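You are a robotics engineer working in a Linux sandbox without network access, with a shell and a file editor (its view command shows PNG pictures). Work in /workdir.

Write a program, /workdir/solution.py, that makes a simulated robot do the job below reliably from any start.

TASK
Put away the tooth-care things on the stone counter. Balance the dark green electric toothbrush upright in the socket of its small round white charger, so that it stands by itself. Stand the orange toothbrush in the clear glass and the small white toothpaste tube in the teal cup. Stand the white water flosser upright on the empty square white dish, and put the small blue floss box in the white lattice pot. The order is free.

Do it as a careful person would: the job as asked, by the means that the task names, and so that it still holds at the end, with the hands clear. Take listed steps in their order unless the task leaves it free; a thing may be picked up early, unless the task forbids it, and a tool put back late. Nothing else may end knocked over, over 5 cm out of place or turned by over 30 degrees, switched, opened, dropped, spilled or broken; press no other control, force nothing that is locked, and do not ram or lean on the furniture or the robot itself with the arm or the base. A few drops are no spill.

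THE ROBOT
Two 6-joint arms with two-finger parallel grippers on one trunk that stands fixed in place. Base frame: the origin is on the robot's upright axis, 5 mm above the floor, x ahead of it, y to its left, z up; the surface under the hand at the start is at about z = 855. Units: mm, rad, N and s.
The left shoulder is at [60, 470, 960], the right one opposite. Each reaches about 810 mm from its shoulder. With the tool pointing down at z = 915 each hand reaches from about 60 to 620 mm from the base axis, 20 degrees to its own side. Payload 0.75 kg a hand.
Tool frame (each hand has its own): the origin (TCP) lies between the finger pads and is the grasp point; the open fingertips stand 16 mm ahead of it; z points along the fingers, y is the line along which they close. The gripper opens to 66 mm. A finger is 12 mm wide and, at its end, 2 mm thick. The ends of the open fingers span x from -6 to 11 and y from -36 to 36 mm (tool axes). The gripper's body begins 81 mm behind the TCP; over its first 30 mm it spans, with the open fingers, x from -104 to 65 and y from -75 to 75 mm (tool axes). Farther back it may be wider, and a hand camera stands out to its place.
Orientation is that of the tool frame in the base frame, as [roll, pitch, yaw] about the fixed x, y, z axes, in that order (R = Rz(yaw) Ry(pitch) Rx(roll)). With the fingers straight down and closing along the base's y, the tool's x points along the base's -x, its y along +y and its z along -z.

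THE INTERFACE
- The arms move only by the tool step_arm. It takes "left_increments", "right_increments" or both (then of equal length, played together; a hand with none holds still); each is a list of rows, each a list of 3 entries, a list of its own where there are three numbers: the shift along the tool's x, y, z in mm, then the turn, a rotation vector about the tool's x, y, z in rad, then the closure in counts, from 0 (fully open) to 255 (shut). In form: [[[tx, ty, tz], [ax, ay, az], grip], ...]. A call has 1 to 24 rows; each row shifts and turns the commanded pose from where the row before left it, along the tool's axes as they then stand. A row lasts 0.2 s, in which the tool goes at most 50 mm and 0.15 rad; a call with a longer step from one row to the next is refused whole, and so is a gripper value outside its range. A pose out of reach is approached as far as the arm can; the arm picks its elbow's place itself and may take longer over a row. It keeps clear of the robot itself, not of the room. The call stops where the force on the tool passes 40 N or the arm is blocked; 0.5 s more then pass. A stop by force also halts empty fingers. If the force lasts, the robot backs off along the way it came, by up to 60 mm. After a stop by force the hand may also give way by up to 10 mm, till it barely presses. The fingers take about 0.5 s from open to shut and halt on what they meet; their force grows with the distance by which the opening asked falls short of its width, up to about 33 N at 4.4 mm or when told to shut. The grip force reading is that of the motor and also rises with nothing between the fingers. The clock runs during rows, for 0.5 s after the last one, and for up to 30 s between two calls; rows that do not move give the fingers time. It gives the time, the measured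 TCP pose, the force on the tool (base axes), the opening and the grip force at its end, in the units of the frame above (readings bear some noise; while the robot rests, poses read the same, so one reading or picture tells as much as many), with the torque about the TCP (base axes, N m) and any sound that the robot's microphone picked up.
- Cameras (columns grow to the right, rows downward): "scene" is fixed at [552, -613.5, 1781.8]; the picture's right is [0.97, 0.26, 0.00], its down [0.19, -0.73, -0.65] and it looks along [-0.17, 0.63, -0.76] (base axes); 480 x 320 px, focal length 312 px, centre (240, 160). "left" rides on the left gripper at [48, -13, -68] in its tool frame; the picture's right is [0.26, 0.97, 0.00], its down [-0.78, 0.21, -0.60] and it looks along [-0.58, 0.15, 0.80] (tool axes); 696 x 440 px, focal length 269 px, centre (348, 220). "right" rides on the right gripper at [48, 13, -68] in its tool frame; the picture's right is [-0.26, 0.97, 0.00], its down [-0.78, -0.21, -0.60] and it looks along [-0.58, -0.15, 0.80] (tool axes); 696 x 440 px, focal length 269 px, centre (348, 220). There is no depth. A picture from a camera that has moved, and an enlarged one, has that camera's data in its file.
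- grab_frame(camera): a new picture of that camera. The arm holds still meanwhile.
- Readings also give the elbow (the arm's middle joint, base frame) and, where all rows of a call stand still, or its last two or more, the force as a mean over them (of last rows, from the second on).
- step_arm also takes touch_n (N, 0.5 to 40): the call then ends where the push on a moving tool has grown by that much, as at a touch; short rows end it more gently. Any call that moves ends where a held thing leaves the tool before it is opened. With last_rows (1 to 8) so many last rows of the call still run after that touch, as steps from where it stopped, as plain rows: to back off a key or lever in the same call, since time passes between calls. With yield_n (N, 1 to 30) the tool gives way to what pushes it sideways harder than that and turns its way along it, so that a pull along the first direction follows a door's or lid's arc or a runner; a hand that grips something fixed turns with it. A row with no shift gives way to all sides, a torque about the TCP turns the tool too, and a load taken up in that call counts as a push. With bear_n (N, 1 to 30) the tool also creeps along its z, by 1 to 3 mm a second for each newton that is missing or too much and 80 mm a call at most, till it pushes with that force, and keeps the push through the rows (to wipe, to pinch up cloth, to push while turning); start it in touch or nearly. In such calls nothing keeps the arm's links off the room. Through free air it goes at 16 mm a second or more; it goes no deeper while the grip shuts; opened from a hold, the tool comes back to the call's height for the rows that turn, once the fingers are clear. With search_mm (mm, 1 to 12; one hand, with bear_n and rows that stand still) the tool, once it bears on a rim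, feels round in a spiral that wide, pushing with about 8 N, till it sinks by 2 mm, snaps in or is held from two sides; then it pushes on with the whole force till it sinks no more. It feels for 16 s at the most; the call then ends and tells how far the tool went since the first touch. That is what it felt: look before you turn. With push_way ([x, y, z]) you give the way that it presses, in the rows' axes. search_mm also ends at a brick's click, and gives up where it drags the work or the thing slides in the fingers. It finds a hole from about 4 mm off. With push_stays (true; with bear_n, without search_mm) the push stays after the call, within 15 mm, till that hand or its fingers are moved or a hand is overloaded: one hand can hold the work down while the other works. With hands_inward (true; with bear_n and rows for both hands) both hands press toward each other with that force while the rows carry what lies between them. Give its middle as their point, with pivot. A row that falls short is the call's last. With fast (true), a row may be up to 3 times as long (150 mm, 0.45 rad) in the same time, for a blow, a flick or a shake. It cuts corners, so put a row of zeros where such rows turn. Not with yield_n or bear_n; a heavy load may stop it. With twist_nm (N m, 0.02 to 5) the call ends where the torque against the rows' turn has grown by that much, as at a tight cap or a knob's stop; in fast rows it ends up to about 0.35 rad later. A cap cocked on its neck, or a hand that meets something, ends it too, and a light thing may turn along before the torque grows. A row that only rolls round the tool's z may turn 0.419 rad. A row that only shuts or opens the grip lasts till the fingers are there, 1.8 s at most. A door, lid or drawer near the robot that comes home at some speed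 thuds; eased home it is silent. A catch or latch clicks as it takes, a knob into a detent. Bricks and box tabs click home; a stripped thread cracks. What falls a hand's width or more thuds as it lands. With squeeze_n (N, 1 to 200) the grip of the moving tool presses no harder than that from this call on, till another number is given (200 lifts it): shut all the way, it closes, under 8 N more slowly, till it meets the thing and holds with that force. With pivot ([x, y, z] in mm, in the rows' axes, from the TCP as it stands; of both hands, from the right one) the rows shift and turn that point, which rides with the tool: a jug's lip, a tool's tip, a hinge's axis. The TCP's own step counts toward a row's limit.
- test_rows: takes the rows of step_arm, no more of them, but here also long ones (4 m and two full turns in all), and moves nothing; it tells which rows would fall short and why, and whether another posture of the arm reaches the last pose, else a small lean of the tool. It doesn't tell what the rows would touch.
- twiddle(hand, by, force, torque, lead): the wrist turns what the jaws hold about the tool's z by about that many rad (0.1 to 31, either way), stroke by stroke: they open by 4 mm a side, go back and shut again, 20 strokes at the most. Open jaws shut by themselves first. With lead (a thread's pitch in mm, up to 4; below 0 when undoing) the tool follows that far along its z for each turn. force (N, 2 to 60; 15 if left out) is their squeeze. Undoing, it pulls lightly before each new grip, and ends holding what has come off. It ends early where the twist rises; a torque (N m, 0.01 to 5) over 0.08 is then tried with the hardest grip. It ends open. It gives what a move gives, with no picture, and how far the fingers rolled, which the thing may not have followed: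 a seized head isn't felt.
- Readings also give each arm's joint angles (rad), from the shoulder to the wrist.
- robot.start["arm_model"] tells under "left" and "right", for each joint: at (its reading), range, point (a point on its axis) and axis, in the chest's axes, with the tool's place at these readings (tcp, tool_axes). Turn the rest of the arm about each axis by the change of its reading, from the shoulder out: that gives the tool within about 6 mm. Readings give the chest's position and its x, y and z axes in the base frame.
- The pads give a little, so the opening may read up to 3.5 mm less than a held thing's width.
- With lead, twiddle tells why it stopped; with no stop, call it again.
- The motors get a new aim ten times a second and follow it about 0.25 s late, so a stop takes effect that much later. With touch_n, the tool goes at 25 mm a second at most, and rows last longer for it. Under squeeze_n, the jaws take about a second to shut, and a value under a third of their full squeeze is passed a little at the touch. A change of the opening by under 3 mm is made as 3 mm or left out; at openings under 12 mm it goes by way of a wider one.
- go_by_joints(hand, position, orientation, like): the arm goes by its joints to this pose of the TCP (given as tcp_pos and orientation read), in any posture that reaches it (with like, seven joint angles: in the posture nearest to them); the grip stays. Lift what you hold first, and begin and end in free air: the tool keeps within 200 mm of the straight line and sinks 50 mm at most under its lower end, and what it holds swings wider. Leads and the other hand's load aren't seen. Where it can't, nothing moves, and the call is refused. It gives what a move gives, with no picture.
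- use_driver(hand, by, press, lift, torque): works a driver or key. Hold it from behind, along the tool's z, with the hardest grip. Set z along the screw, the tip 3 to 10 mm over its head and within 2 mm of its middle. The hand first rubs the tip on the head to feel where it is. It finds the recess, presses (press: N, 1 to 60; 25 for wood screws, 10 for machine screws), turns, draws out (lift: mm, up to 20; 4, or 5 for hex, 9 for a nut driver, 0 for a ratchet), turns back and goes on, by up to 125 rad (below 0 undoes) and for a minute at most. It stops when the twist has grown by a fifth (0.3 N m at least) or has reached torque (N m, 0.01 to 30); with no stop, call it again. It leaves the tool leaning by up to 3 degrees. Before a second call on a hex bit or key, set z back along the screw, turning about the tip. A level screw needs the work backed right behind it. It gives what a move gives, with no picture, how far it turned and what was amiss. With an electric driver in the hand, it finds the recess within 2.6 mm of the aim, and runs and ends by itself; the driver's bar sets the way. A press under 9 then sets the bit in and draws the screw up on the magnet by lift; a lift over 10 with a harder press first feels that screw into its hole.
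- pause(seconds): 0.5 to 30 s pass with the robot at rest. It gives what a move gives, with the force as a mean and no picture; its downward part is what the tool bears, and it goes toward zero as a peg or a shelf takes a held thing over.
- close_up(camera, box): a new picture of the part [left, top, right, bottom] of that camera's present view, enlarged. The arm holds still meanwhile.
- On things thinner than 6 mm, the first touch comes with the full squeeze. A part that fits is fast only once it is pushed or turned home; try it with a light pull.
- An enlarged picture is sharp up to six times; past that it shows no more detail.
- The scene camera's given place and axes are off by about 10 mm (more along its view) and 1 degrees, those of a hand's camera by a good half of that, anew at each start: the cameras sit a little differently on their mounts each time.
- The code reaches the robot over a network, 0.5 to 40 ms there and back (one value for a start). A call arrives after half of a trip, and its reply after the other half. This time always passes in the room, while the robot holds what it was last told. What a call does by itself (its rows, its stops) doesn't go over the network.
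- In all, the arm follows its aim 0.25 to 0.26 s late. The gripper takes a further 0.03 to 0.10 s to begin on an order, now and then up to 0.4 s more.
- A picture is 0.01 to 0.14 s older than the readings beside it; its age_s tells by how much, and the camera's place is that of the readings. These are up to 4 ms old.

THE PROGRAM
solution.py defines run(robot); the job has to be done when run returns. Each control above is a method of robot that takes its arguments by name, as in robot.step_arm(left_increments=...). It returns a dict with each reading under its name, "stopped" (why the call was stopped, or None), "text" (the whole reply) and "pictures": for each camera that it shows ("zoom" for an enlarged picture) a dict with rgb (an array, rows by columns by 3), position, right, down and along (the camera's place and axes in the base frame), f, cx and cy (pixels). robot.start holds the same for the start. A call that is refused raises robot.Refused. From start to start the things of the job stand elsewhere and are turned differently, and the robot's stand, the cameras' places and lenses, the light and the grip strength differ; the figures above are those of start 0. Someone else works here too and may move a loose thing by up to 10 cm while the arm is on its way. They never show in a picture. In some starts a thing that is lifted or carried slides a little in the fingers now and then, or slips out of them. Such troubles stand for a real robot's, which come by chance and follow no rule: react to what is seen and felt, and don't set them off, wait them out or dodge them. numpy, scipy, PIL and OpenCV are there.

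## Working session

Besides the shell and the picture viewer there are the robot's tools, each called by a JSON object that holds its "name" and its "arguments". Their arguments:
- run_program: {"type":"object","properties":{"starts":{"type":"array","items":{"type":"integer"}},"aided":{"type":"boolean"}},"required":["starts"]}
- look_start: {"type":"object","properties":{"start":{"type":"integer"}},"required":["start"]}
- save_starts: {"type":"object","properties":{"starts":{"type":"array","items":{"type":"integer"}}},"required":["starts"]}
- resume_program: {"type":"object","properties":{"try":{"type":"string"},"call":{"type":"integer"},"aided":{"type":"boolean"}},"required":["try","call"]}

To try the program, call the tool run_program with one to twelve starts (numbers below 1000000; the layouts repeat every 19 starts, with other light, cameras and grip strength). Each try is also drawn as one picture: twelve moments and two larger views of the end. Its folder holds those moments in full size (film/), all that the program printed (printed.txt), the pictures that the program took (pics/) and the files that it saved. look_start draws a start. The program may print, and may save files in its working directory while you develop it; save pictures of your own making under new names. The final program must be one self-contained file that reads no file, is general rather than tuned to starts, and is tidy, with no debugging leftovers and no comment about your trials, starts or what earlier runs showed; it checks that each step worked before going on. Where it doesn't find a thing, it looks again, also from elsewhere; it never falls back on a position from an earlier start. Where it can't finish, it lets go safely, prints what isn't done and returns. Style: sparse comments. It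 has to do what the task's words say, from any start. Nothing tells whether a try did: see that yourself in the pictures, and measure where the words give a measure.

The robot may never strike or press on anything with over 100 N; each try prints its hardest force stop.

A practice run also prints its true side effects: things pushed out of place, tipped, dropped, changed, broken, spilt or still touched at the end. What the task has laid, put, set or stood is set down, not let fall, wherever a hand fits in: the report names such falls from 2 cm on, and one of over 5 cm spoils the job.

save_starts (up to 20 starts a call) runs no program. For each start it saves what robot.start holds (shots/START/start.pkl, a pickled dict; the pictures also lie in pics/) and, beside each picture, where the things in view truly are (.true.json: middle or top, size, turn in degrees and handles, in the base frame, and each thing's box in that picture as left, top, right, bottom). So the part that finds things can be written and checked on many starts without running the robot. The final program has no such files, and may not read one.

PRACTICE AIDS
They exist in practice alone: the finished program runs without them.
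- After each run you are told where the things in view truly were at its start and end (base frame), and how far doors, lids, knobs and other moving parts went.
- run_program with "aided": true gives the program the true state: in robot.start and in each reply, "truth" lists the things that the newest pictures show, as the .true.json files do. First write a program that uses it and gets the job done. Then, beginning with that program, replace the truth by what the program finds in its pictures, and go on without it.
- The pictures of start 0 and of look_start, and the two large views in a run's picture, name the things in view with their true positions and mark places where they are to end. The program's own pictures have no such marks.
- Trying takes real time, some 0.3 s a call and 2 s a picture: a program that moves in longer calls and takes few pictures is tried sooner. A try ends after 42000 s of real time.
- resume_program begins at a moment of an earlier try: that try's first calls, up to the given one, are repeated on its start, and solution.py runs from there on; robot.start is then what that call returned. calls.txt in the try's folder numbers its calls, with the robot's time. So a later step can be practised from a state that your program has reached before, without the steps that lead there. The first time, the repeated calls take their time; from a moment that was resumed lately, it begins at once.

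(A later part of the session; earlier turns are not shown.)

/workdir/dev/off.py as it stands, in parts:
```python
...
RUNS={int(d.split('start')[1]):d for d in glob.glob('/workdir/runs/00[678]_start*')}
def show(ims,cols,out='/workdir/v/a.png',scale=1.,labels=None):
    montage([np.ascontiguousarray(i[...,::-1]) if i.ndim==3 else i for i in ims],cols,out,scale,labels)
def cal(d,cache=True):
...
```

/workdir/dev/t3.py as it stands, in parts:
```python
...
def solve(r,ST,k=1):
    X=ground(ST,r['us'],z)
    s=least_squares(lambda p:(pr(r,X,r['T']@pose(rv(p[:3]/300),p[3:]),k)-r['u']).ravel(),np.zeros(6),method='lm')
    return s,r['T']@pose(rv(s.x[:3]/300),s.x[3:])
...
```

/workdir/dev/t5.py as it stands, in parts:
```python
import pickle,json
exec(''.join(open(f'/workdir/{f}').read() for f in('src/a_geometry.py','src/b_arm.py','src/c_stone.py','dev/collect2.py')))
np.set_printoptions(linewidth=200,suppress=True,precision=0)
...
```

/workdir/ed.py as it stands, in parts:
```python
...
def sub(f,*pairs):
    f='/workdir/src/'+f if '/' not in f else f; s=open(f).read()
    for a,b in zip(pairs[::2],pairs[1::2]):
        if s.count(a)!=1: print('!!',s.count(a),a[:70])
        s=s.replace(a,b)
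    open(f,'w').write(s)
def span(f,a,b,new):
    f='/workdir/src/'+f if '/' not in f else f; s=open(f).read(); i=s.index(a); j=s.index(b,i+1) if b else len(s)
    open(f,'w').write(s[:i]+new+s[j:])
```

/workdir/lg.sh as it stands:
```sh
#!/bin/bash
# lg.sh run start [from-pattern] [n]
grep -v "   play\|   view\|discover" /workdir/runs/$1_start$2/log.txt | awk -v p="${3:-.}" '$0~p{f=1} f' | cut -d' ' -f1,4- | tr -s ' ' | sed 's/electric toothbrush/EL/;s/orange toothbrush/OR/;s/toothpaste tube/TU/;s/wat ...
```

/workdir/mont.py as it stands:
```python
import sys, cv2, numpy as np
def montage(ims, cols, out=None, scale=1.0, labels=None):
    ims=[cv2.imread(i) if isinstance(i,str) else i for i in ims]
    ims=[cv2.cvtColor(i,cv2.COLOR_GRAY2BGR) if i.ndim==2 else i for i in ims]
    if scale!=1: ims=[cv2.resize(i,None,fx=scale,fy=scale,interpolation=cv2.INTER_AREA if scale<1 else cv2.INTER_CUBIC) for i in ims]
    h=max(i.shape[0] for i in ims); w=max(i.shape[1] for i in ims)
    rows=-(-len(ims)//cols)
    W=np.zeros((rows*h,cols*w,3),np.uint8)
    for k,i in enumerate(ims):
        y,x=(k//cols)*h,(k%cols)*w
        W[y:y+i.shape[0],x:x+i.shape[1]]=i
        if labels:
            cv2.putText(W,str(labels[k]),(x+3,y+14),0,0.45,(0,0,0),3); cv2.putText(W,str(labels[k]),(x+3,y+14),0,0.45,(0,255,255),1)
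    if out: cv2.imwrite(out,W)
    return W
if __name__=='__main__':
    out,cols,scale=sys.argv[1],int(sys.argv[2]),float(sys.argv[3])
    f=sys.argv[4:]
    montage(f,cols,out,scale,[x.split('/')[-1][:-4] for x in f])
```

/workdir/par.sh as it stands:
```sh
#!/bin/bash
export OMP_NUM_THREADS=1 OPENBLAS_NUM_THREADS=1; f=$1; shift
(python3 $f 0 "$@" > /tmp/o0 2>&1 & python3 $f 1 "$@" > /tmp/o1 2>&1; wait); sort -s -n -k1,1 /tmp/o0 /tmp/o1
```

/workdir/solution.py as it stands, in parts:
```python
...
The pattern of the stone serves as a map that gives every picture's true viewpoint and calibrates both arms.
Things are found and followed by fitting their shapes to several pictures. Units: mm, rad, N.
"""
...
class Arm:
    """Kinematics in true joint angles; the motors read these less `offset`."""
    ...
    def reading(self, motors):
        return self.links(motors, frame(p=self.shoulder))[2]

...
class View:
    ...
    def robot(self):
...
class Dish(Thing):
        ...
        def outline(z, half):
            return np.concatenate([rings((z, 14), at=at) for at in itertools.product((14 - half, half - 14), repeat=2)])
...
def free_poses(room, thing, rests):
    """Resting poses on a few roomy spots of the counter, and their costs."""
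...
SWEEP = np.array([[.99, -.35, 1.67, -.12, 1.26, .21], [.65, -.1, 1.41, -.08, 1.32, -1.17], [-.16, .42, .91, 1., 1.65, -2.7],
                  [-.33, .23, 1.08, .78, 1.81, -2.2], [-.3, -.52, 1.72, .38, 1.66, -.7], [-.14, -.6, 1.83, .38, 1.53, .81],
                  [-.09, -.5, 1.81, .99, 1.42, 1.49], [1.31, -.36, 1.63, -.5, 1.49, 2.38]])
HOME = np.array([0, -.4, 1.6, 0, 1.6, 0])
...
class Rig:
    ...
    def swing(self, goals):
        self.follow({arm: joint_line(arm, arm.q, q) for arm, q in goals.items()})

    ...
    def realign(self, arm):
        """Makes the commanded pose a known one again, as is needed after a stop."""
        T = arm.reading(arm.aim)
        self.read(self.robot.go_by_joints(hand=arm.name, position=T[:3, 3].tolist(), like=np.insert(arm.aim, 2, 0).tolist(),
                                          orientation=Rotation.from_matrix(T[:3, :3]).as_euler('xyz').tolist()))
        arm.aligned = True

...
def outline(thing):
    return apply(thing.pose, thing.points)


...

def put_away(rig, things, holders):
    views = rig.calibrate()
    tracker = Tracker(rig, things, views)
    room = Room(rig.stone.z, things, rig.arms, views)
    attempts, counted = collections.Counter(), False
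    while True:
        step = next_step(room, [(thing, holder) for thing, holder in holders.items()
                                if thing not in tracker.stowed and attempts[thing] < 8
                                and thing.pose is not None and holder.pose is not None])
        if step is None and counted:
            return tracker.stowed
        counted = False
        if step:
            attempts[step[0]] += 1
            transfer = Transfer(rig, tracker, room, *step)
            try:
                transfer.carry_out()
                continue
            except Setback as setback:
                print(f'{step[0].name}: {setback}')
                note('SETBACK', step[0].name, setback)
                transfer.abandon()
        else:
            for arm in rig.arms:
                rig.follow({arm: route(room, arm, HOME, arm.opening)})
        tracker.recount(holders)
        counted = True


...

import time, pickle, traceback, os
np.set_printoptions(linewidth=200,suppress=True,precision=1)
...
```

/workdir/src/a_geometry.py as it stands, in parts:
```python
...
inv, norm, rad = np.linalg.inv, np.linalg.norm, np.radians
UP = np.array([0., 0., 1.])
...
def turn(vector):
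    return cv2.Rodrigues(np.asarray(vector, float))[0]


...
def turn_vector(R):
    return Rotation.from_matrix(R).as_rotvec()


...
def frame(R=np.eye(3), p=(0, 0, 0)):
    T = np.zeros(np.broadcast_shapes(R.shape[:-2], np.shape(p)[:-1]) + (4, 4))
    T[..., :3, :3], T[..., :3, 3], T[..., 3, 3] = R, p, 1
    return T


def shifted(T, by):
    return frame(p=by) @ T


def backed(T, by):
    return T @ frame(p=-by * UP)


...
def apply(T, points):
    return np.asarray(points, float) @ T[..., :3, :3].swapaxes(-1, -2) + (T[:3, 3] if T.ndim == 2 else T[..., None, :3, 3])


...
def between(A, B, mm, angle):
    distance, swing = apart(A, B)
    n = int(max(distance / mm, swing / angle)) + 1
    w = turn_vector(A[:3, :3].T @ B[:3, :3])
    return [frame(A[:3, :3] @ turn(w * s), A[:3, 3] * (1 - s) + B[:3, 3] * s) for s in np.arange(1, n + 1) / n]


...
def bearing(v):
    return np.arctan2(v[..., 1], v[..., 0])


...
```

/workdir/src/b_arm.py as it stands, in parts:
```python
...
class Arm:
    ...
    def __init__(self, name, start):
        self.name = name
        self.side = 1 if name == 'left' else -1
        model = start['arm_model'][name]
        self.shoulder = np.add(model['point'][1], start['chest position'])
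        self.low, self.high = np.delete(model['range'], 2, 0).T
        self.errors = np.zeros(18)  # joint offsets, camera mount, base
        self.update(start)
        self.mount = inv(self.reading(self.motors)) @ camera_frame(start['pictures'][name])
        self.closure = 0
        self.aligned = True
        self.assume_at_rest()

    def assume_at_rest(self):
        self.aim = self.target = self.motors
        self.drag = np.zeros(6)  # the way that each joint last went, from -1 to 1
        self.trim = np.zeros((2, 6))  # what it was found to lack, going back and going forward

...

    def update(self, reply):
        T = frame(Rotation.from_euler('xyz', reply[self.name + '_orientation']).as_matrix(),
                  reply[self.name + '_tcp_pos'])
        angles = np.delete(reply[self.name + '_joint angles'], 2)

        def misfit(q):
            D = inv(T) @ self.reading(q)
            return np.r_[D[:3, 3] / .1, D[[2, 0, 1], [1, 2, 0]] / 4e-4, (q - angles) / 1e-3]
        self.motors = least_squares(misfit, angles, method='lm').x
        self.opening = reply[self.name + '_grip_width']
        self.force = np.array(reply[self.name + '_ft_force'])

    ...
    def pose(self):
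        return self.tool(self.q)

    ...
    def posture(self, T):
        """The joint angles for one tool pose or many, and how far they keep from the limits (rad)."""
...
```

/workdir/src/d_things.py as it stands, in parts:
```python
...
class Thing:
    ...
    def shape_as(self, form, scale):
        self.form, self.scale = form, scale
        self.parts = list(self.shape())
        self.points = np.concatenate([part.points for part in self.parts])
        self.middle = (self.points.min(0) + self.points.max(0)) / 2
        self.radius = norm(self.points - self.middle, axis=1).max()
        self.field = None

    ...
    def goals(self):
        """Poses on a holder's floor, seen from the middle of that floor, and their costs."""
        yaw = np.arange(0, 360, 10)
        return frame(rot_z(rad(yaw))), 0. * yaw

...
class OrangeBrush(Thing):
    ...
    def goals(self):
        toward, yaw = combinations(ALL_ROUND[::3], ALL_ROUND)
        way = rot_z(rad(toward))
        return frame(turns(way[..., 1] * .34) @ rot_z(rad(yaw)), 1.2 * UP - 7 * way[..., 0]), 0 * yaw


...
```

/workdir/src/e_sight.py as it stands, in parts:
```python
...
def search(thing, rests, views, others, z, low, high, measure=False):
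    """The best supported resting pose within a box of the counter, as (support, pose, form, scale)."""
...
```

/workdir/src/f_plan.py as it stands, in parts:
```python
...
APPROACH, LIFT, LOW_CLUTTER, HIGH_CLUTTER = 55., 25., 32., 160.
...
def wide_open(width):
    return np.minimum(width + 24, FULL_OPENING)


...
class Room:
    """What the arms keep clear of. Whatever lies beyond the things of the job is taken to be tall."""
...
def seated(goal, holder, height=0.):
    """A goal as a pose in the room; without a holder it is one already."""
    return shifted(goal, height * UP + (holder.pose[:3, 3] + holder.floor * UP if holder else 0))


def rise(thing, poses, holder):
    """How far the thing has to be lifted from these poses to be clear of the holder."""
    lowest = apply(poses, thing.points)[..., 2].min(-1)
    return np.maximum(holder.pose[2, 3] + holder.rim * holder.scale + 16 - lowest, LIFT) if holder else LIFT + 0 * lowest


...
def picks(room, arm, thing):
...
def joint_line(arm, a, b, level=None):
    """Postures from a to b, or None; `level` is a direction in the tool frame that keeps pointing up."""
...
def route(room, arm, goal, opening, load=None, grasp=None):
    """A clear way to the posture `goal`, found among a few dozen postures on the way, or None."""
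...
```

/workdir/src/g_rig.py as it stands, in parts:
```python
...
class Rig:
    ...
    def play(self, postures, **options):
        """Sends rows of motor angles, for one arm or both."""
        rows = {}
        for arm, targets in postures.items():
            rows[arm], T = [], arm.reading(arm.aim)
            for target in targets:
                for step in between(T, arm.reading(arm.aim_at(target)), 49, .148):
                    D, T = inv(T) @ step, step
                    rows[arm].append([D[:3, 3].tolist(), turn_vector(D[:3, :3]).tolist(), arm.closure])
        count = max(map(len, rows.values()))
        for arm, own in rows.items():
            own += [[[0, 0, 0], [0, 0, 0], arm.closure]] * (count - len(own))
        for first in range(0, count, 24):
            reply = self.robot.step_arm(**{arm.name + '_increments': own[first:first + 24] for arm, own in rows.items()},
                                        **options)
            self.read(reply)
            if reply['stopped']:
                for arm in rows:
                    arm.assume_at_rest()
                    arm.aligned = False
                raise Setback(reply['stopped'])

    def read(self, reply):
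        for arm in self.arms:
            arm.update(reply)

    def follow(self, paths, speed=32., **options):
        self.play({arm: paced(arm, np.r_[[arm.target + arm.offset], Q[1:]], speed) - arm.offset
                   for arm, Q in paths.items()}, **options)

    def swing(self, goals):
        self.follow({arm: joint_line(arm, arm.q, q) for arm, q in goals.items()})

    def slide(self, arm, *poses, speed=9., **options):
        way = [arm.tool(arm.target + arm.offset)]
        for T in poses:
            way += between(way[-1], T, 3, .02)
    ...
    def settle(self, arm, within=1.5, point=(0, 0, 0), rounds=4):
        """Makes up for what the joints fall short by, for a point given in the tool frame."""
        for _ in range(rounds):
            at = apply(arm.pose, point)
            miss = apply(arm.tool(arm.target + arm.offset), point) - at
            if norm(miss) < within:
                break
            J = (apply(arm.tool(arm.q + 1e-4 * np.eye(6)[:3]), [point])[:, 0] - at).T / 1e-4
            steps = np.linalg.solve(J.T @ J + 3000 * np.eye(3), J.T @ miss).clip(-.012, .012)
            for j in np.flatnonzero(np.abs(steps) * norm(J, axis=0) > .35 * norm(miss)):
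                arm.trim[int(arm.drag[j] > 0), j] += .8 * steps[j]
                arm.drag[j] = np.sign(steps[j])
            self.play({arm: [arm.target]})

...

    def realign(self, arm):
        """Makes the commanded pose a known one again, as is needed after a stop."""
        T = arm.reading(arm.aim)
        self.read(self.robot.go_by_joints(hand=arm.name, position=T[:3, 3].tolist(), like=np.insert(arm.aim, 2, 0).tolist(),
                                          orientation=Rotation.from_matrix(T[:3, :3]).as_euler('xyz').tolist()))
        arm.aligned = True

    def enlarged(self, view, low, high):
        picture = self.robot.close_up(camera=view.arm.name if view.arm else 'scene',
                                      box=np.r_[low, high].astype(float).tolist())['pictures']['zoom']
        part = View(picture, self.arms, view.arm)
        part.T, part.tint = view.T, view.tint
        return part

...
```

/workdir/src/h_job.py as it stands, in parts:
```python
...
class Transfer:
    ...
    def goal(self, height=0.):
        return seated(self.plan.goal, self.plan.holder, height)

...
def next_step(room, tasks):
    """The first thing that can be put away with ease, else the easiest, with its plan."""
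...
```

```bash
cd /workdir && cat > dev/run7.py <<'E'
def run(robot):
    np.set_printoptions(linewidth=200,suppress=True,precision=1)
    def aim_at(s,t): s.aim=s.target=t; return t
    Arm.aim_at=aim_at
    rig=Rig(robot); L,R=rig.arms
    def err(tag): print(tag,*[(a.reading(a.motors)-a.reading(a.aim))[:3,3] for a in rig.arms],*[1e3*(a.motors-a.aim) for a in rig.arms])
    far=np.array([.3,.5,.6,0,1.,0]); low=far+[0,.12,0,0,0,0]
    def home(tag):
        rig.swing({a:HOME+.2 for a in rig.arms}); rig.swing({a:HOME for a in rig.arms}); err(tag)
    def out(): rig.swing({L:low}); rig.swing({L:far}); err(' far')
    home('first'); out(); home('nothing')
    out(); t=robot.pause(seconds=.5)['time']; rig.realign(R); print(robot.pause(seconds=.5)['time']-t); err(' after'); home('gbj right')
    rig.realign(L); home('gbj left')
    out()
    r=robot.step_arm(right_increments=[[[0,0,-20],[0,0,0],0],[[0,0,20],[0,0,0],0]]*3,touch_n=.5); print(r['stopped']); home('stop right')
    rig.realign(L); rig.realign(R); home('both')
    out(); robot.step_arm(right_increments=[[[0,0,-5],[0,0,0],0],[[0,0,5],[0,0,0],0]],squeeze_n=8); home('plain right')
    out(); robot.step_arm(left_increments=[[[0,0,0],[0,0,0],255]]*2,squeeze_n=8); home('squeeze left')
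    out(); print(robot.step_arm(left_increments=[[[0,0,-3],[0,0,0],0],[[0,0,3],[0,0,0],0]],touch_n=25)['stopped']); home('touch left')
    for k in range(3):
        for m in SWEEP: rig.swing({a:m for a in rig.arms})
        home('sweep')
    for v in 4e-4,4e-5:
        for k in range(8): robot.step_arm(left_increments=[[[0,0,0],[0,0,v],0]]*24,right_increments=[[[0,v*100,0],[0,0,0],0]]*24)
        home('tiny %g'%v)
E
cat src/[a-g]*.py dev/run7.py > solution.py
```

```text
(no output)
```

{"name": "run_program", "arguments": {"starts": [21], "aided": true}}

```text
start 21: the program ran to its end; ended at 282 s after 90 calls; force stops 0; side effects: none; picture: runs/014_start21/film.png
truly, at the start (base frame, mm): electric toothbrush middle [524.0, -44.0, 965.0], turned 87.0 degrees; toothbrush charger top [648.0, 19.0, 866.0], turned -93.0 degrees; toothbrush middle [427.0, -37.0, 859.0], turned 87.0 degrees; tooth glass middle [551.0, 42.0, 904.0], turned 146.0 degrees; toothpaste tube middle [411.0, 164.0, 897.0], turned 69.0 degrees; rinsing cup middle [527.0, 156.0, 904.0], turned 106.0 degrees; water flosser middle [543.0, -342.0, 971.0], turned -143.0 degrees; tablet dish middle [510.0, -163.0, 858.0], turned -74.0 degrees; dental floss box middle [374.0, 286.0, 861.0], turned -110.0 degrees; lattice pot middle [548.0, 303.0, 897.0], turned 56.0 degrees; blue dental floss lid middle [373.0, 286.0, 870.0], turned to -0.0 degrees (shut 0.0, open 120.0); make-up brush middle [577.0, -498.0, 869.0], turned 89.0 degrees; nail gel brush middle [595.0, -764.0, 860.0], turned 91.0 degrees; make-up sponge middle [568.0, -837.0, 866.0]
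truly, at the end (base frame, mm): electric toothbrush middle [524.0, -44.0, 965.0], turned 87.0 degrees; toothbrush charger top [648.0, 19.0, 866.0], turned -93.0 degrees; toothbrush middle [427.0, -37.0, 859.0], turned 87.0 degrees; tooth glass middle [551.0, 42.0, 904.0], turned 146.0 degrees; toothpaste tube middle [411.0, 164.0, 897.0], turned 69.0 degrees; rinsing cup middle [527.0, 156.0, 904.0], turned 106.0 degrees; water flosser middle [543.0, -342.0, 971.0], turned -143.0 degrees; tablet dish middle [510.0, -163.0, 858.0], turned -74.0 degrees; dental floss box middle [374.0, 286.0, 861.0], turned -110.0 degrees; lattice pot middle [548.0, 303.0, 897.0], turned 56.0 degrees; blue dental floss lid middle [373.0, 286.0, 870.0], turned to -0.0 degrees (shut 0.0, open 120.0); polishing cloth middle [515.0, 526.0, 860.0], its own corners [[637.0, 467.0, 857.0], [636.0, 471.0, 863.0], [396.0, 470.0, 863.0], [397.0, 465.0, 857.0]], 52% lying open; make-up brush middle [577.0, -498.0, 869.0], turned 89.0 degrees; gold ring middle [635.0, -406.0, 861.0], turned 87.0 degrees; wax disc middle [644.0, -528.0, 865.0], turned 87.0 degrees; counter stop valve middle [500.0, 805.0, 954.0], turned to 90.0 degrees (shut 0.0, open 90.0)
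truly, parts that move: blue dental floss lid turns from 0 (shut) to 120 (open) degrees: -0 at the start, -0 to -0 on the way, -0 at the end; counter stop valve turns from 0 (shut) to 90 (open) degrees: 90 at the start, 90 to 90 on the way, 90 at the end; pill crusher lever turns from 0 (shut) to 80 (open) degrees: 0 at the start, 0 to 0 on the way, 0 at the end
4   8.4 -13.6] [12.7 14.1 11.  -8.8  4.8  7.1]
 far [  9.8   1.3 -28. ] [ 1.   1.4 -7.7] [-11.5  34.4  13.1  19.3   1.3  -1.8] [10.7 12.7 11.  -8.3  4.2  4.6]
nothing [  1.5   1.6 -10.4] [ 1.2  2.5 -8.3] [-29.2  16.1  16.6  33.9   2.8 -20.3] [13.4 17.1  8.2 -6.8  9.5 10.7]
 far [ 10.8   0.3 -26.5] [ 1.5  2.2 -7.9] [-10.9  45.9 -11.3  21.   12.1   1. ] [12.3 17.2  7.1 -6.8  8.7  9.8]
1.6999999999999993
 after [ 10.5   0.3 -24.7] [ 1.9  1.  -7.8] [-10.6  46.  -16.1  20.3  13.9   1.4] [ 7.1 17.2  7.1 -5.   6.6  4.8]
gbj right [ 0.7  1.3 -9.6] [  3.3   1.1 -10.7] [-24.8  15.7  13.6  29.    8.  -19.1] [ 1.4 25.2  8.9  3.5  7.2  0.9]
gbj left [  2.4  -2.5 -11.2] [  2.4   1.8 -11. ] [ 9.  24.3 10.4 -0.3 10.2  6.8] [ 4.2 24.6  9.6  3.2 10.5  0.6]
 far [ 11.4  -2.1 -37. ] [  2.6   1.3 -10.6] [-3.3 47.2 13.   4.4  6.  -2.4] [ 3.5 24.3  8.9  1.4  9.9  1.7]
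stopped in row 1 (right hand): the force on the tool changed by as much as was asked; the commanded pose now lies on the row's line, as far along as the tool got
stop right [  7.8  -1.7 -18.7] [  4.7   1.  -17.8] [11.1 51.2  9.6 -7.6 11.1  7. ] [  3.9  21.3  37.2  -0.4 -18.6   3. ]
both [  2.2  -1.5 -12. ] [  2.    1.5 -11.7] [ 2.1 19.3 18.6  4.5  1.9  0.6] [ 1.7 23.  13.1  5.   9.4  5.3]
 far [ 11.1  -2.7 -36.8] [  2.   1. -11.] [-2.5 45.3 16.3  5.5  3.5 -0.5] [ 1.6 22.6 11.3  2.6  9.6  3. ]
plain right [  1.4  -2.  -11.2] [  2.    1.6 -11.1] [ 3.7 19.5 14.9  4.5  7.6  2.2] [ 5.7 24.6  9.5 -0.2 12.8  6.7]
 far [ 11.9  -1.6 -34.5] [  1.8   1.1 -10.7] [-3.4 52.  -1.7  1.3 11.5  2. ] [ 3.6 23.5  9.1  0.3 12.9  4.7]
squeeze left [  1.9  -1.6 -12.1] [  2.8   2.  -11.8] [ 2.6 23.  14.3  4.4  9.3  3.2] [ 8.8 24.9 12.  -2.4  8.   6.6]
 far [ 11.1  -2.3 -34.2] [  2.5   1.1 -11.3] [-1.8 47.   6.6  0.3  6.6  0.6] [ 5.2 23.3 12.2 -2.   7.6  5.1]
None
touch left [  2.1  -1.9 -11.6] [  1.7   1.3 -12. ] [ 6.7 20.9 15.5  0.   5.7  4.9] [ 3.6 24.  12.9  1.2 12.   2.8]
sweep [  2.1  -0.9 -11.8] [  2.2   1.9 -11.3] [ 1.5 19.4 17.7  2.2  2.9 -2. ] [ 5.4 20.5 14.8  1.7  4.6 -0.1]
sweep [  2.3  -2.1 -11.8] [  2.3   3.  -11.8] [ 5.7 20.1 17.   2.5  2.9  3.9] [ 9.3 23.3 13.4  1.8  8.2 12.1]
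sweep [  2.   -1.3 -12.1] [  2.5   2.3 -11.4] [ 2.7 22.4 15.2  2.6  8.   2.9] [ 7.5 24.4 11.   0.5  9.2  3.7]
tiny 0.0004 [  1.4  -1.6 -11.7] [  0.8   2.1 -11. ] [  1.9  19.5  16.6   5.2   7.3 -62.7] [ 7.6 17.6 15.7 -0.4  8.6  3.6]
tiny 4e-05 [  2.   -0.8 -11.4] [  1.6   1.8 -11.2] [  5.2  23.6  11.7  -3.2  10.7 -60. ] [ 3.2 22.6 11.6  4.2 11.7 -0.4]
```

```bash
cd /workdir && grep -h "refit.* glass\|find.* glass" runs/013_start21/log.txt | tail -12 | cut -d' ' -f1,4- | tr -s ' ' | cut -c1-170; grep -h "discover glass" runs/013_start*/log.txt | cut -c1-80; echo; grep -h -B3 -A12 "SETBACK floss" runs/013_start19/log.txt | grep -v "   play\|   view" | cut -d' ' -f1,4- | tr -s ' ' | cut -c1-170; W=150 ./lg.sh 013 19 "plan floss" 16
```

```text
1684 refit #148 glass [552.7 34.4 903.9] moved [-0. 0.1 -0. ] 0.0° lean 0.0 foot -0.2 0.20 1.59 1.00 | true [ 1.7 -7.6 -0.1] 0 854.00
1684 find #149 glass [552.7 34.4 903.9] moved [-0. 0.1 -0. ] 0.0° lean 0.0 foot -0.2 0.20 0.46 | true [ 1.7 -7.6 -0.1] 0 854.00
1809 refit #156 glass [552.8 34.2 903.9] moved [ 0. -0. 0.] 0.0° lean 0.0 foot -0.1 0.22 1.60 1.00 | true [ 1.8 -7.8 -0.1] 0 854.00
1809 find #157 glass [552.8 34.2 903.9] moved [ 0. -0. 0.] 0.0° lean 0.0 foot -0.1 0.21 0.46 | true [ 1.8 -7.8 -0.1] 0 854.00
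1871 refit #161 glass [552.8 34.2 903.7] moved [-0. -0.1 -0.1] 0.0° lean 0.0 foot -0.3 0.19 1.93 1.00 | true [ 1.8 -7.8 -0.3] 0 854.00
1871 find #162 glass [552.7 34.3 903.6] moved [-0.1 -0. -0.2] 0.0° lean 0.0 foot -0.5 0.19 0.46 | true [ 1.7 -7.7 -0.4] 0 854.00
1895 refit #166 glass [552.6 34.2 903.6] moved [-0.2 -0.1 -0.2] 0.0° lean 0.0 foot -0.5 0.13 1.93 1.00 | true [ 1.6 -7.8 -0.4] 0 854.00
1910 refit #167 glass [552.8 34.3 903.7] moved [-0. -0.1 -0.1] 0.0° lean 0.0 foot -0.3 0.22 1.93 1.00 | true [ 1.8 -7.7 -0.3] 0 854.00
1910 find #168 glass [552.7 34.3 903.6] moved [-0.1 -0. -0.2] 0.0° lean 0.0 foot -0.4 0.22 0.46 | true [ 1.7 -7.7 -0.4] 0 854.00
2021 refit #180 glass [552.8 34.2 903.7] moved [-0.3 0.4 -0.8] 0.0° lean 0.0 foot -0.3 0.07 2.00 1.00 | true [ 1.8 -7.8 -0.3] 0 854.00
2103 refit #187 glass [552.9 33.9 904.2] moved [ 0.1 -0.3 0.3] 0.0° lean 0.0 foot 0.1 0.22 1.58 1.00 | true [ 1.9 -8.1 0.2] 0 854.00
2103 find #188 glass [553. 33.7 904.5] moved [ 0.2 -0.5 0.5] 0.0° lean 0.0 foot 0.4 0.22 0.46 | true [ 2. -8.3 0.5] 0 854.00
50 44s r307 discover glass 0.65 [0, np.float64(1.004218381572414)]
49 47s r327 discover glass 0.53 [0, np.float64(1.0061539286445953)]
48 46s r303 discover glass 0.46 [0, np.float64(1.0047318740544136)]
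47 44s r293 discover glass 0.53 [0, np.float64(1.0073944818046014)]
50 45s r277 discover glass 0.40 [0, np.float64(1.0104223325198987)]
46 46s r322 discover glass 0.56 [0, np.float64(1.0069527390097779)]

263 refit #21 floss box [480.7 445.6 863.5] moved [ 3.4 -0.2 -0.5] 0.1° lean 0.0 foot -0.0 0.00 2.00 0.93 | true [ 7.7 96.6 1.5] 0 855.00
263 SETBACK floss box it is not where it was
240 plan BOX direct_plan ('left', (-0.9))
259 refit #19 BOX [475.8 439. 863.5] moved [-1.5 -6.8 -0.7] 1.2° lean 0.0 foot -0.2 0.04 2.07 0.95 | true [-1.2 58. 1.5] 0 855.00
259 find #20 BOX [472.3 390.3 862.6] moved [-5.1 -55.6 -1.6] 2.9° lean 0.0 foot -1.1 0.45 0.81 | true [-4.7 9.3 0.6] 0 855.00
259 review []
263 refit #21 BOX [480.7 445.6 863.5] moved [3.4 -0.2 -0.5] 0.1° lean 0.0 foot -0.0 0.00 2.00 0.93 | true [7.7 96.6 1.5] 0 855.00
263 SETBACK BOX it is not where it was
290 in #22 EL [690.3 177.3 978.3] moved [0. 0.1 -0.3] 2.5° lean 0.1 foot 12.2 0.86 4.15 [-0.2 -0.3 0.3] | true [-5.7 2.3 0.3] 0 867.00
290 refit #23 BOX [480. 448.2 863.7] moved [2.6 2.4 -0.5] 1.1° lean 0.0 foot 0.0 0.00 2.96 0.95 | true [7. 99.2 1.7] 0 855.00
290 in #24 BOX [475.9 445.7 864.5] moved [-1.5 -0.1 0.3] 2.2° lean 1.3 foot 0.2 0.00 0.26 [-156.3 -39.5 -1.9] | true [2.9 96.7 2.5] 0 855.00
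290 in #25 BOX [620.5 463.1 867.5] moved [143.1 17.3 3.3] 89.1° lean 2.7 foot 2.9 0.00 3.04 [-9. -21.5 1.3] | true [147.5 114.1 5.5] 0 855.00
290 in #26 BOX [651.4 500.2 880.5] moved [174.1 54.4 16.3] 96.7° lean 38.9 foot 4.7 0.00 3.60 [35.1 23.6 2.8] | true [178.4 151.2 18.5] 0 855.00
290 in #27 BOX [600.8 494.4 882.9] moved [123.4 48.6 18.7] 96.6° lean 84.1 foot 4.2 0.00 3.21 [-20.6 29.4 3. ] | true [127.8 145.4 20.9] 0 855.00
290 find #28 BOX [469.1 351.2 864.3] moved [-8.2 -94.6 0.1] 86.0° lean 0.0 foot 0.6 0.85 0.81 | true [-3.9 2.2 2.3] 0 855.00
290 in #29 TU [631.1 369.3 904. ] moved [0.7 0.4 -1.5] 2.3° lean 1.7 foot 5.3 0.37 1.28 [11. 2.4 0.5] | true [-4.9 2.3 2. ] 0 859.00
290 in #30 TU [630.4 368.7 904. ] moved [0.1 -0.2 -1.5] 179.6° lean 0.8 foot 5.4 0.36 1.27 [9.9 1.2 0.5] | true [-5.6 1.7 2. ] 0 859.00
290 in #31 TU [640.2 367. 904.7] moved [9.8 -1.8 -0.8] 178.4° lean 14.7 foot 5.0 0.25 1.75 [25.6 -2.6 1.5] | true [4.2 -0. 2.7] 0 859.00
```

```bash
cd /workdir
python3 - <<'E'
from ed import *
sub('src/b_arm.py',"""        self.aligned = True
        self.assume_at_rest()

    def assume_at_rest(self):
        self.aim = self.target = self.motors
""","""        self.assume_at_rest()

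    def assume_at_rest(self):
        self.aim = self.target = self.motors
        self.command, self.aligned = self.reading(self.aim), False
""","""    def update(self, reply):""","""    def rows_to(self, target):
        for T in between(self.command, self.reading(self.aim_at(target)), 49, .148):
            step = inv(self.command) @ T
            shift, spin = step[:3, 3].round(1), turn_vector(step[:3, :3]).round(4)  # as the robot rounds them
            self.command = self.command @ frame(turn(spin), shift)
            yield [shift.tolist(), spin.tolist(), self.closure]

    def update(self, reply):""")
span('src/g_rig.py',"        rows = {}\n","        count = max(map(len","""        rows = {arm: [row for target in targets for row in arm.rows_to(target)] for arm, targets in postures.items()}
""")
sub('src/g_rig.py',"""                for arm in rows:
                    arm.assume_at_rest()
                    arm.aligned = False
""","""                for arm in self.arms:
                    arm.assume_at_rest()
""","""        self.follow({arm: joint_line(arm, arm.q, q) for arm, q in goals.items()})
""","""        self.follow({arm: joint_line(arm, arm.q, q) for arm, q in goals.items()})
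        for arm in goals:
            if not arm.aligned:
                self.realign(arm)
""","""            steps = np.linalg.solve(J.T @ J + 3000 * np.eye(3), J.T @ miss).clip(-.012, .012)
""","""            steps = np.linalg.solve(J.T @ J + 3000 * np.eye(3), J.T @ miss)
""","+= .8 * steps[j]","+= np.clip(.8 * steps[j], -.015, .015)")
span('src/g_rig.py',"    def realign(self, arm):","    def enlarged(",'''    def realign(self, arm):
        """Makes the commanded pose a known one, as is needed at the start and after a stop."""
        T = arm.reading(arm.aim)
        with contextlib.suppress(self.robot.Refused):
            self.read(self.robot.go_by_joints(
                hand=arm.name, position=T[:3, 3].tolist(), like=np.insert(arm.aim, 2, 0).tolist(),
                orientation=Rotation.from_matrix(T[:3, :3]).as_euler('xyz').tolist()))
            arm.command, arm.aligned = T, True

''')
E
cat ed.py; cat dev/t20.py dev/t13.py; sed -n '/def play/,/def read/p' src/g_rig.py
```

```text
import sys
def sub(f,*pairs):
    f='/workdir/src/'+f if '/' not in f else f; s=open(f).read()
    for a,b in zip(pairs[::2],pairs[1::2]):
        if s.count(a)!=1: print('!!',s.count(a),a[:70])
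        s=s.replace(a,b)
    open(f,'w').write(s)
def span(f,a,b,new):
    f='/workdir/src/'+f if '/' not in f else f; s=open(f).read(); i=s.index(a); j=s.index(b,i+1) if b else len(s)
    open(f,'w').write(s[:i]+new+s[j:])
exec(open('/workdir/dev/off.py').read())
ks=[int(a) for a in sys.argv[2:]] or sorted(RUNS)
def ypr(T): return '(%d,%d,%s)'%(np.degrees(bearing(T[:3,2])),np.degrees(-np.arcsin(T[2,2])),'u' if T[2,0]<0 else 'o')
for k in ks[int(sys.argv[1])::2]:
    tr,arms,ov,stone,views,zooms=cal(RUNS[k]); th=pickle.load(open(RUNS[k]+'/things.pkl','rb')); D={type(t):t for t in th}
    room=Room(stone.z,th,[ov]+views); s=''
    for A,B in((ElectricBrush,Charger),(Tube,Cup),(FlossBox,Pot),(OrangeBrush,Glass),(Flosser,Dish)):
        t,h=D[A],D[B]; t0=time.time(); p=best_plan(room,arms,t,h)
        if p is None: s+=' | %s NONE(%d)'%(A.__name__[:6],sum(len(picks(room,a,t)) for a in arms)); continue
        a=p.arm; T=t.pose@p.grasp; goal=shifted(p.goal,h.pose[:3,3]+h.floor*UP); t1=time.time()
        a.motors=np.array([0,-.4,1.6,0,1.6,0]); r1=route(room,a,a.posture(backed(T,APPROACH))[0],wide_open(p.width))
        a.motors=a.posture(shifted(T,LIFT*UP))[0]-a.offset
        r2=route(room,a,a.posture(shifted(goal@p.grasp,rise(t,goal,h)*UP))[0],p.width,t,p.grasp)
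        s+=' | %s %s %.1f %s%s z%d %s%s %.0f+%.0fs'%(A.__name__[:3],a.name[0],p.cost,ypr(T),ypr(goal@p.grasp),apply(p.goal,t.points)[:,2].min(),'!!' if r1 is None else '','##' if r2 is None else '',t1-t0,time.time()-t1)
        t.pose=goal if A is not FlossBox else h.pose
    print(k,s,flush=True)
exec(open('/workdir/dev/off.py').read())
ks=[int(a) for a in sys.argv[2:]] or sorted(RUNS)
for k in ks[int(sys.argv[1])::2]:
    tr,arms,ov,stone,views,zooms=cal(RUNS[k]); things=[C() for C in NAMES]; s=''; t0=time.time(); off=None
    for t in things:
        F=search(t,t.rests[:2] if isinstance(t,OrangeBrush) else t.rests[:1],[ov]+views,things,stone.z,np.array([280,-700]),np.array([780,720]),True)
        sc,t.pose,form,scale,last=F[0]; t.shape_as(form,scale)
        T=tr[NAMES[type(t)]]; d=(t.place-T.get('centre',T.get('top')))[:2]
        rival=max([f[0] for f in F if norm(apply(f[1],t.middle)-t.place)>15]+[0])
        s+=' %s%s %d/%d(%d)'%('***' if norm(d)>14 else '',type(t).__name__[:3]+type(t).__name__[-1],100*sc,100*rival,100*last[1])
    print(k,'t%d'%(time.time()-t0),s,flush=True)
    pickle.dump(things,open(RUNS[k]+'/things.pkl','wb'))
    def play(self, postures, **options):
        """Sends rows of motor angles, for one arm or both."""
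        rows = {arm: [row for target in targets for row in arm.rows_to(target)] for arm, targets in postures.items()}
        count = max(map(len, rows.values()))
        for arm, own in rows.items():
            own += [[[0, 0, 0], [0, 0, 0], arm.closure]] * (count - len(own))
        for first in range(0, count, 24):
            reply = self.robot.step_arm(**{arm.name + '_increments': own[first:first + 24] for arm, own in rows.items()},
                                        **options)
            self.read(reply)
            if reply['stopped']:
                for arm in self.arms:
                    arm.assume_at_rest()
                raise Setback(reply['stopped'])

    def read(self, reply):
```

```bash
cd /workdir && cat >> dev/off.py <<'E'
def ypr(T): return '(%d,%d,%s)'%(np.degrees(bearing(T[:3,2])),np.degrees(-np.arcsin(T[2,2])),'u' if T[2,0]<0 else 'o')
PAIRS=((ElectricBrush,Charger),(Tube,Cup),(FlossBox,Pot),(OrangeBrush,Glass),(Flosser,Dish))
def world(k):
    tr,arms,ov,stone,views,zooms=cal(RUNS[k]); th=pickle.load(open(RUNS[k]+'/things.pkl','rb')); D={type(t):t for t in th}
    for t in th: t.shape_as(t.form,t.scale)
    for a in arms: a.motors=HOME.copy()
    return Room(stone.z,th,arms,[ov]+views),D,ov,views
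E
cat > dev/t20.py <<'E'
exec(open('/workdir/dev/off.py').read())
ks=[int(a) for a in sys.argv[2:]] or sorted(RUNS)
note=lambda *a:0
for k in ks[int(sys.argv[1])::2]:
    room,D,ov,views=world(k); s=''; tasks=[(D[A],D[B]) for A,B in PAIRS]
    for _ in range(9):
        if not tasks: break
        t0=time.time(); st=next_step(room,tasks)
        if st is None: s+=' | NONE '+str([(t.name,[len(picks(room,a,t)) for a in room.arms]) for t,_ in tasks]); break
        t,p=st; h=p.holder
        a=p.arm; T=t.pose@p.grasp; goal=seated(p.goal,h); t1=time.time()
        r1=route(room,a,a.posture(backed(T,APPROACH))[0],wide_open(p.width))
        a.motors=a.posture(shifted(T,LIFT*UP))[0]-a.offset
        r2=route(room,a,a.posture(shifted(goal@p.grasp,rise(t,goal,h)*UP))[0],p.width,t,p.grasp); a.motors=HOME.copy()
        s+=' |%s%s %s%.1f%s%s%s%s%s'%(type(t).__name__[:2],'' if h else '->free',a.name[0],p.cost,ypr(T)+ypr(goal@p.grasp) if p.cost>4 else '',' z%d'%apply(p.goal,t.points)[:,2].min() if h and apply(p.goal,t.points)[:,2].min()>3 else '','!!' if r1 is None else '','##' if r2 is None else '',' %.0fs'%(time.time()-t0) if time.time()-t0>8 else '')
        t.pose=goal if not(h and type(t) is FlossBox) else None
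        if h: tasks.remove((t,h))
    print(k,s,flush=True)
E
./par.sh dev/t20.py 2>&1 | sort
```

```text
19  |El l0.2 |Tu l1.7 |Fl l-0.3 z43 |Or l1.3 |Fl r0.8
20  |El l3.3 |Tu l1.1 |Fl l-0.9 z38 |Or l1.1 |Fl r0.2
21  |El r0.4 |Tu l1.3 |Fl l0.3 z41 |Or l1.3 |Fl r0.7
22  |El r0.3 |Tu l2.8 |Fl l1.3 z42 |Or r1.7 |Fl r0.7
23  |El l1.1 |Tu l1.1 |Fl l-1.1 z38 |Or l3.0 |Fl r0.3
24  |El r0.3 |Tu l3.4 |Fl l-0.1 z41 |Or r0.8 |Fl r0.2
25  |El l1.1 |Tu l1.4 |Fl l1.2 z42 |Or l1.0 |Fl r1.0
26  |El l0.2 |Tu l0.9 |Fl l-0.7 z40 |Or l0.9 |Fl r1.2
27  |El l2.9 |Tu l0.9 |Fl l-1.6 z40 |Or l1.1 |Fl r3.1
28  |El r0.3 |Tu l1.6 |Fl l-1.7 z40 |Or l3.6 |Fl r0.7
29  |El r0.3 |Fl l2.6 z47 |Fl r0.2 |Or->free r5.3(-76,73,o)(-89,73,o) 13s |Or r0.5 |Tu r7.0(116,54,u)(45,54,u) z12
30  |El l0.2 |Tu l1.0 |Fl l2.5 z52 |Or l1.1 |Fl r0.8
31  |El r0.3 |Fl l0.4 z38 |Fl r0.8 |Or->free r6.4(-64,73,o)(-59,74,o) 10s |Or r0.7 |Tu l8.5(-80,49,u)(-45,49,u) z12
32  |El r0.3 |Tu l1.6 |Fl l-1.8 z38 |Fl r1.2 |Or->free r5.5(2,83,u)(94,90,u) |Or r0.3
33  |El l0.8 |Tu l1.0 |Fl l1.1 z43 |Or l1.2 |Fl l0.2
34  |El l0.9 |Tu l0.4 |Fl l2.9 z44 |Or l2.9 |Fl l0.2
35  |El l2.2 |Tu l0.3 |Fl l-0.9 z42 |Or l1.7 |Fl l0.1
36  |El l2.5 |Tu l1.0 |Fl l0.3 z38 |Or l1.7 |Fl r0.7
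37  |El l1.3 |Tu l0.3 |Fl l1.5 z46 |Or l2.6 |Fl r0.8
```

```bash
cd /workdir && grep " plan \|SETBACK\|recount\|EXC" runs/013_start31/log.txt | cut -c1-110; cat runs/013_start31/printed.txt; diff <(sed -n '/^def free_poses/,/^def joint_line/p' runs/013_start31/solution.py) <(sed -n '/^def free_poses/,/^def joint_line/p' src/f_plan.py)
```

```text
46 46s r325 plan electric toothbrush direct_plan ('right', np.float64(0.3))
116 152s r492 plan toothpaste tube direct_plan ('left', np.float64(8.7))
116 152s r493 plan floss box direct_plan ('left', np.float64(0.5))
184 196s r580 SETBACK floss box it is not seen where it was set down
207 225s r633 recount []
207 225s r633 plan toothpaste tube direct_plan ('left', np.float64(8.8))
207 225s r633 plan floss box direct_plan None
207 225s r633 plan orange toothbrush direct_plan None
207 225s r633 plan water flosser direct_plan ('right', np.float64(0.8))
280 287s r748 plan toothpaste tube direct_plan ('left', np.float64(8.7))
280 287s r748 plan floss box direct_plan None
280 287s r748 plan orange toothbrush direct_plan None
280 287s r752 plan toothpaste tube detour ('left', np.float64(12.1))
280 287s r752 plan floss box detour None
280 287s r753 plan orange toothbrush detour None
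365 347s r864 plan floss box direct_plan None
365 347s r864 plan orange toothbrush direct_plan None
365 347s r864 plan floss box detour None
365 347s r864 plan orange toothbrush detour None
388 369s r896 recount []
388 369s r896 plan floss box direct_plan None
388 369s r896 plan orange toothbrush direct_plan None
388 369s r896 plan floss box detour None
388 369s r896 plan orange toothbrush detour None
floss box: it is not seen where it was set down
Not done: the floss box is not in the lattice pot.
Not done: the orange toothbrush is not in the glass.
```

View /workdir/runs/013_start31/film.png

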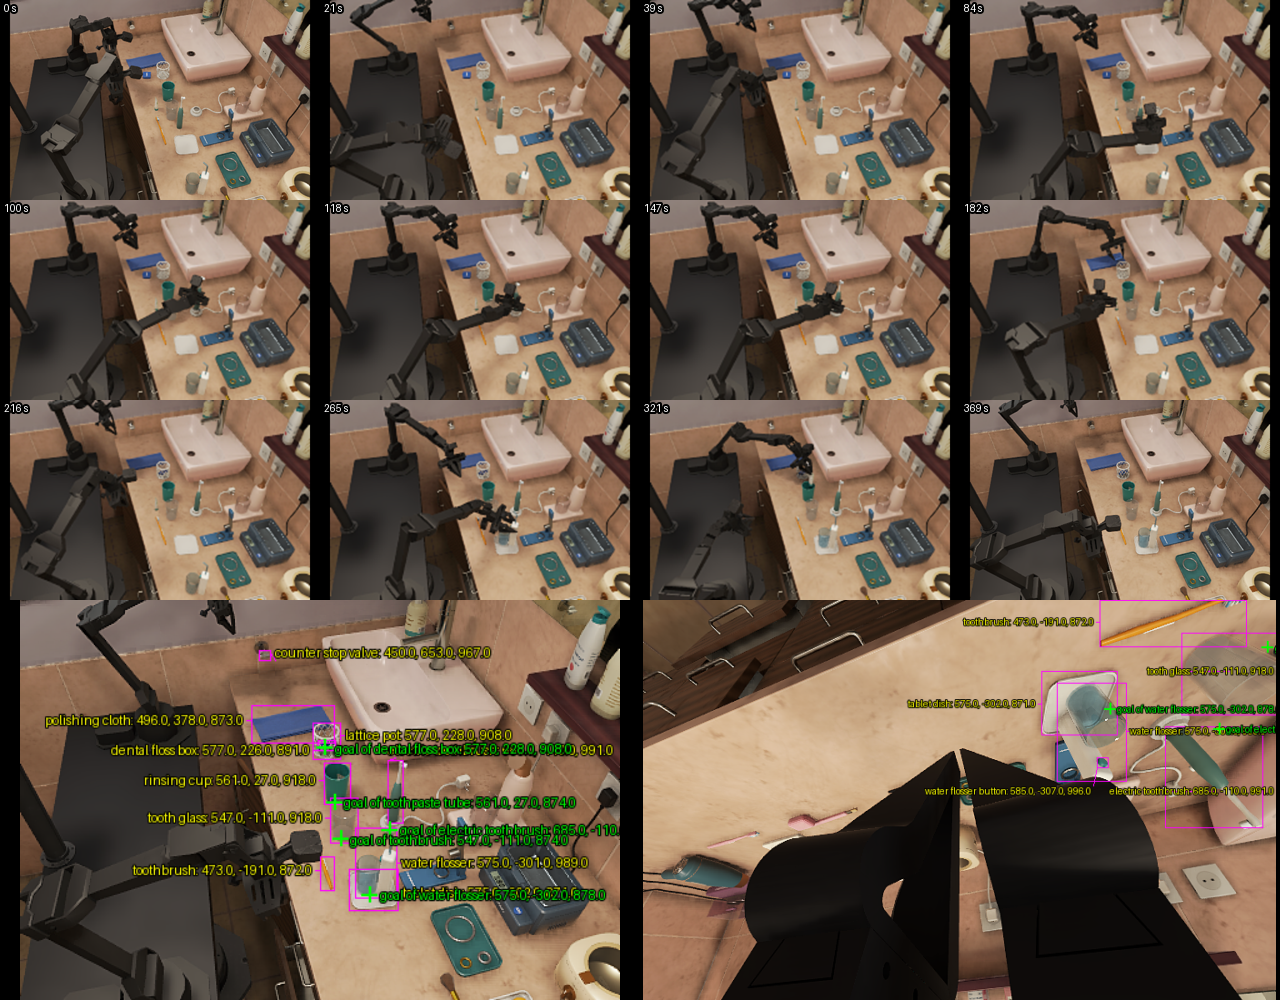

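```bash
cd /workdir && ls runs/013_start31/pics | head -24 | tr '\n' ' '; ls runs/013_start31/pics | wc -l; du -sh runs; df -h . | tail -1
cat > dev/replay.py <<'E'
import pickle,glob,sys,os,cv2,numpy as np
class Stop(BaseException): pass
class Fake:
    class Refused(Exception): pass
    def __init__(s,d,until):
        s.f=open(d+'/replies.pkl','rb'); s.start=pickle.load(s.f); s.n=0; s.until=until
        s.pics={}
        for p in sorted(glob.glob(d+'/pics/*.png'),key=lambda p:int(os.path.basename(p).split('_')[0])):
            k,c=os.path.basename(p)[:-4].split('_',1)
            if int(k): s.pics.setdefault(c,[]).append(p)
    def __getattr__(s,name):
        def call(**kw):
            if s.n>=s.until: raise Stop()
            n,r=pickle.load(s.f); assert n==name,(s.n,n,name)
            if isinstance(r,str): raise s.Refused(r)
            s.n+=1
            for c,p in r['pictures'].items(): p['rgb']=cv2.imread(s.pics[c].pop(0))[...,::-1].copy()
            return r
        return call
def replay(d,until,quiet=True):
    """runs the try's own program up to a call; returns its globals, with the frames' locals under 'frames'"""
    src=open(d+'/solution.py').read().split('import time, pickle, traceback')[0]
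    G={'note':(lambda *a:0) if quiet else (lambda *a:print(F.n,*[x for x in a if isinstance(x,(str,float))]))}; exec(compile(src,d+'/solution.py','exec'),G); F=Fake(d,until)
    try: G['run'](F)
    except Stop:
        tb=sys.exc_info()[2]; G['frames']={}
        while tb: G['frames'][tb.tb_frame.f_code.co_name]=tb.tb_frame.f_locals; tb=tb.tb_next
    return G
E
cat > /tmp/a.py <<'E'
import sys; sys.path.insert(0,'/workdir/dev'); from replay import *
G=replay('/workdir/runs/013_start31',46); globals().update(G); L=frames['put_away']; room=L['room']; t=L['things'][2]
print(t.pose.round(2),outline(t)[:,2].min()-room.z,[len(picks(room,a,t)) for a in room.arms])
P,c=free_poses(room,t,t.rests[:1]); print(apply(P,[t.middle])[::12,0].round(),c.round(1))
im=np.hstack([np.clip(room.bare*3,0,255),np.clip(room.among*3+200,0,255)]).astype(np.uint8); cv2.imwrite('/workdir/v/a.png',im)
E
time python3 /tmp/a.py
```

```text
000_left.json 000_left.png 000_right.json 000_right.png 000_scene.json 000_scene.png 001_zoom.json 001_zoom.png 002_zoom.json 002_zoom.png 003_zoom.json 003_zoom.png 004_zoom.json 004_zoom.png 005_zoom.json 005_zoom.png 006_zoom.json 006_zoom.png 007_zoom.json 007_zoom.png 008_zoom.json 008_zoom.png 009_zoom.json 009_zoom.png 566
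5.3G	runs
/dev/vda        252G  6.7G   75G   9% /
[[ 9.8000e-01  2.1000e-01 -6.0000e-02  4.8376e+02]
 [ 6.0000e-02  2.0000e-02  1.0000e+00 -2.7304e+02]
 [ 2.1000e-01 -9.8000e-01  0.0000e+00  8.7093e+02]
 [ 0.0000e+00  0.0000e+00  0.0000e+00  1.0000e+00]] -1.4158987509490544 [0, 0]
[[ 468. -244.  872.]
 [ 452. -172.  872.]
 [ 508. -404.  872.]
 [ 456.  112.  872.]] [0.2 inf inf inf 2.  0.2 0.2 2.3 inf inf 3.2 0.2 0.1 0.1 1.9 inf inf 1.1
 0.1 0.1 2.8 inf inf 0.4 3.5 inf 0.7 0.7 inf inf inf inf 0.7 0.7 3.6 inf
 1.3 1.  3.4 1.  1.  1.  1.5 1.  3.2 1.  1.  1. ]
real	1m18.534s
user	1m18.932s
sys	0m0.927s
```

```bash
cd /workdir && cat > dev/held.py <<'E'
import re,sys,glob,numpy as np
for f in sorted(sum([glob.glob('runs/%s_start*/log.txt'%r) for r in sys.argv[1].split(',')],[])):
    out={}; off={}
    for l in open(f):
        m=re.search(r' (held|refit) #(\d+) (.*?) \[.*foot (\S+) (\S+) (\S+).*true \[(.*?)\]',l)
        if m:
            d=np.array(m[7].split(),float)
            if m[1]=='refit': off[m[3]]=d
            elif m[3] in off: out.setdefault(m[3],[]).append('%d:%d/%.1f~%.0f'%(float(m[4]),100*float(m[5]),float(m[6]),np.linalg.norm(d-off[m[3]])))
        m=re.search(r'discover (.*?) (0\.\d+)',l)
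        if m: out[m[1]]=['M'+m[2]]
    for k in out:
        if len(out[k])>1 and re.search(sys.argv[2],k): print(f[5:8],f[14:-8],k[:7],*out[k][:14])
E
python3 dev/held.py 013 'tube|box|orange' | sort -k3,3
```

```text
013 19 floss b M0.81 22:82/1.8~1 88:77/1.8~10 50:62/1.6~10 34:63/1.7~9
013 20 floss b M0.85 24:92/1.1~2 89:89/1.3~6 97:88/1.1~7 50:69/1.1~5 36:64/1.1~5
013 23 floss b M0.83 27:86/1.7~1 100:79/1.4~3 51:49/1.4~3 41:41/1.4~3
013 27 floss b M0.83 24:85/0.9~1 103:89/1.3~3 100:86/1.2~3 54:61/1.1~4 41:51/1.2~3
013 31 floss b M0.84 24:87/1.6~1 100:78/1.9~4 52:65/1.9~3 42:60/1.9~4
013 19 orange  M0.81 24:61/1.2~3 111:71/1.4~4 114:73/1.4~4 115:73/1.4~5 45:73/1.6~7 12:52/1.6~5 5:53/1.7~6
013 20 orange  M0.80 24:77/1.2~1 104:80/1.3~7 106:78/1.3~7 112:78/1.3~8 116:79/1.3~8 47:74/1.6~9 12:67/1.7~9 1:63/1.8~10
013 21 orange  M0.79 20:74/1.1~2 22:76/1.1~3 14:67/1.7~2 16:69/1.6~1 24:74/1.6~5 24:74/1.6~5 8:66/1.6~1 0:71/1.6~1 14:57/1.6~4 14:56/1.6~4 20:48/1.6~4 7:57/1.6~4 -5:68/1.7~5
013 23 orange  M0.77 15:63/1.3~5 122:75/1.3~3 116:75/1.3~3 48:74/1.5~2 15:72/1.6~3 8:72/1.6~3 117:75/1.3~3 120:73/1.2~4 48:72/1.5~3 15:72/1.5~2 8:74/1.5~2 119:73/1.2~2 50:73/1.5~2
013 27 orange  M0.78 18:76/1.3~2 119:63/1.0~7 114:70/1.0~4 113:67/1.0~6 51:80/1.3~5 14:68/1.4~5 3:69/1.5~4
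013 19 toothpa M0.74 25:80/2.2~1 114:85/2.0~0 112:87/2.0~1 48:76/1.4~1 13:0/0.4~2 14:0/0.4~3
013 20 toothpa M0.76 23:83/2.2~1 107:83/2.0~2 50:80/1.4~1 13:55/0.8~2 3:40/0.6~5
013 23 toothpa M0.80 27:84/2.2~1 118:79/2.0~2 113:81/2.1~2 48:81/1.3~2 16:59/0.4~3 6:81/0.4~11
013 27 toothpa M0.71 27:71/2.1~1 115:83/1.9~1 49:72/1.3~2 14:2/0.4~2 14:0/0.4~2
013 31 toothpa M0.81 26:86/2.3~0 110:75/2.1~1 111:72/2.1~1 55:80/1.4~2 29:59/0.7~1 13:65/0.5~3
```

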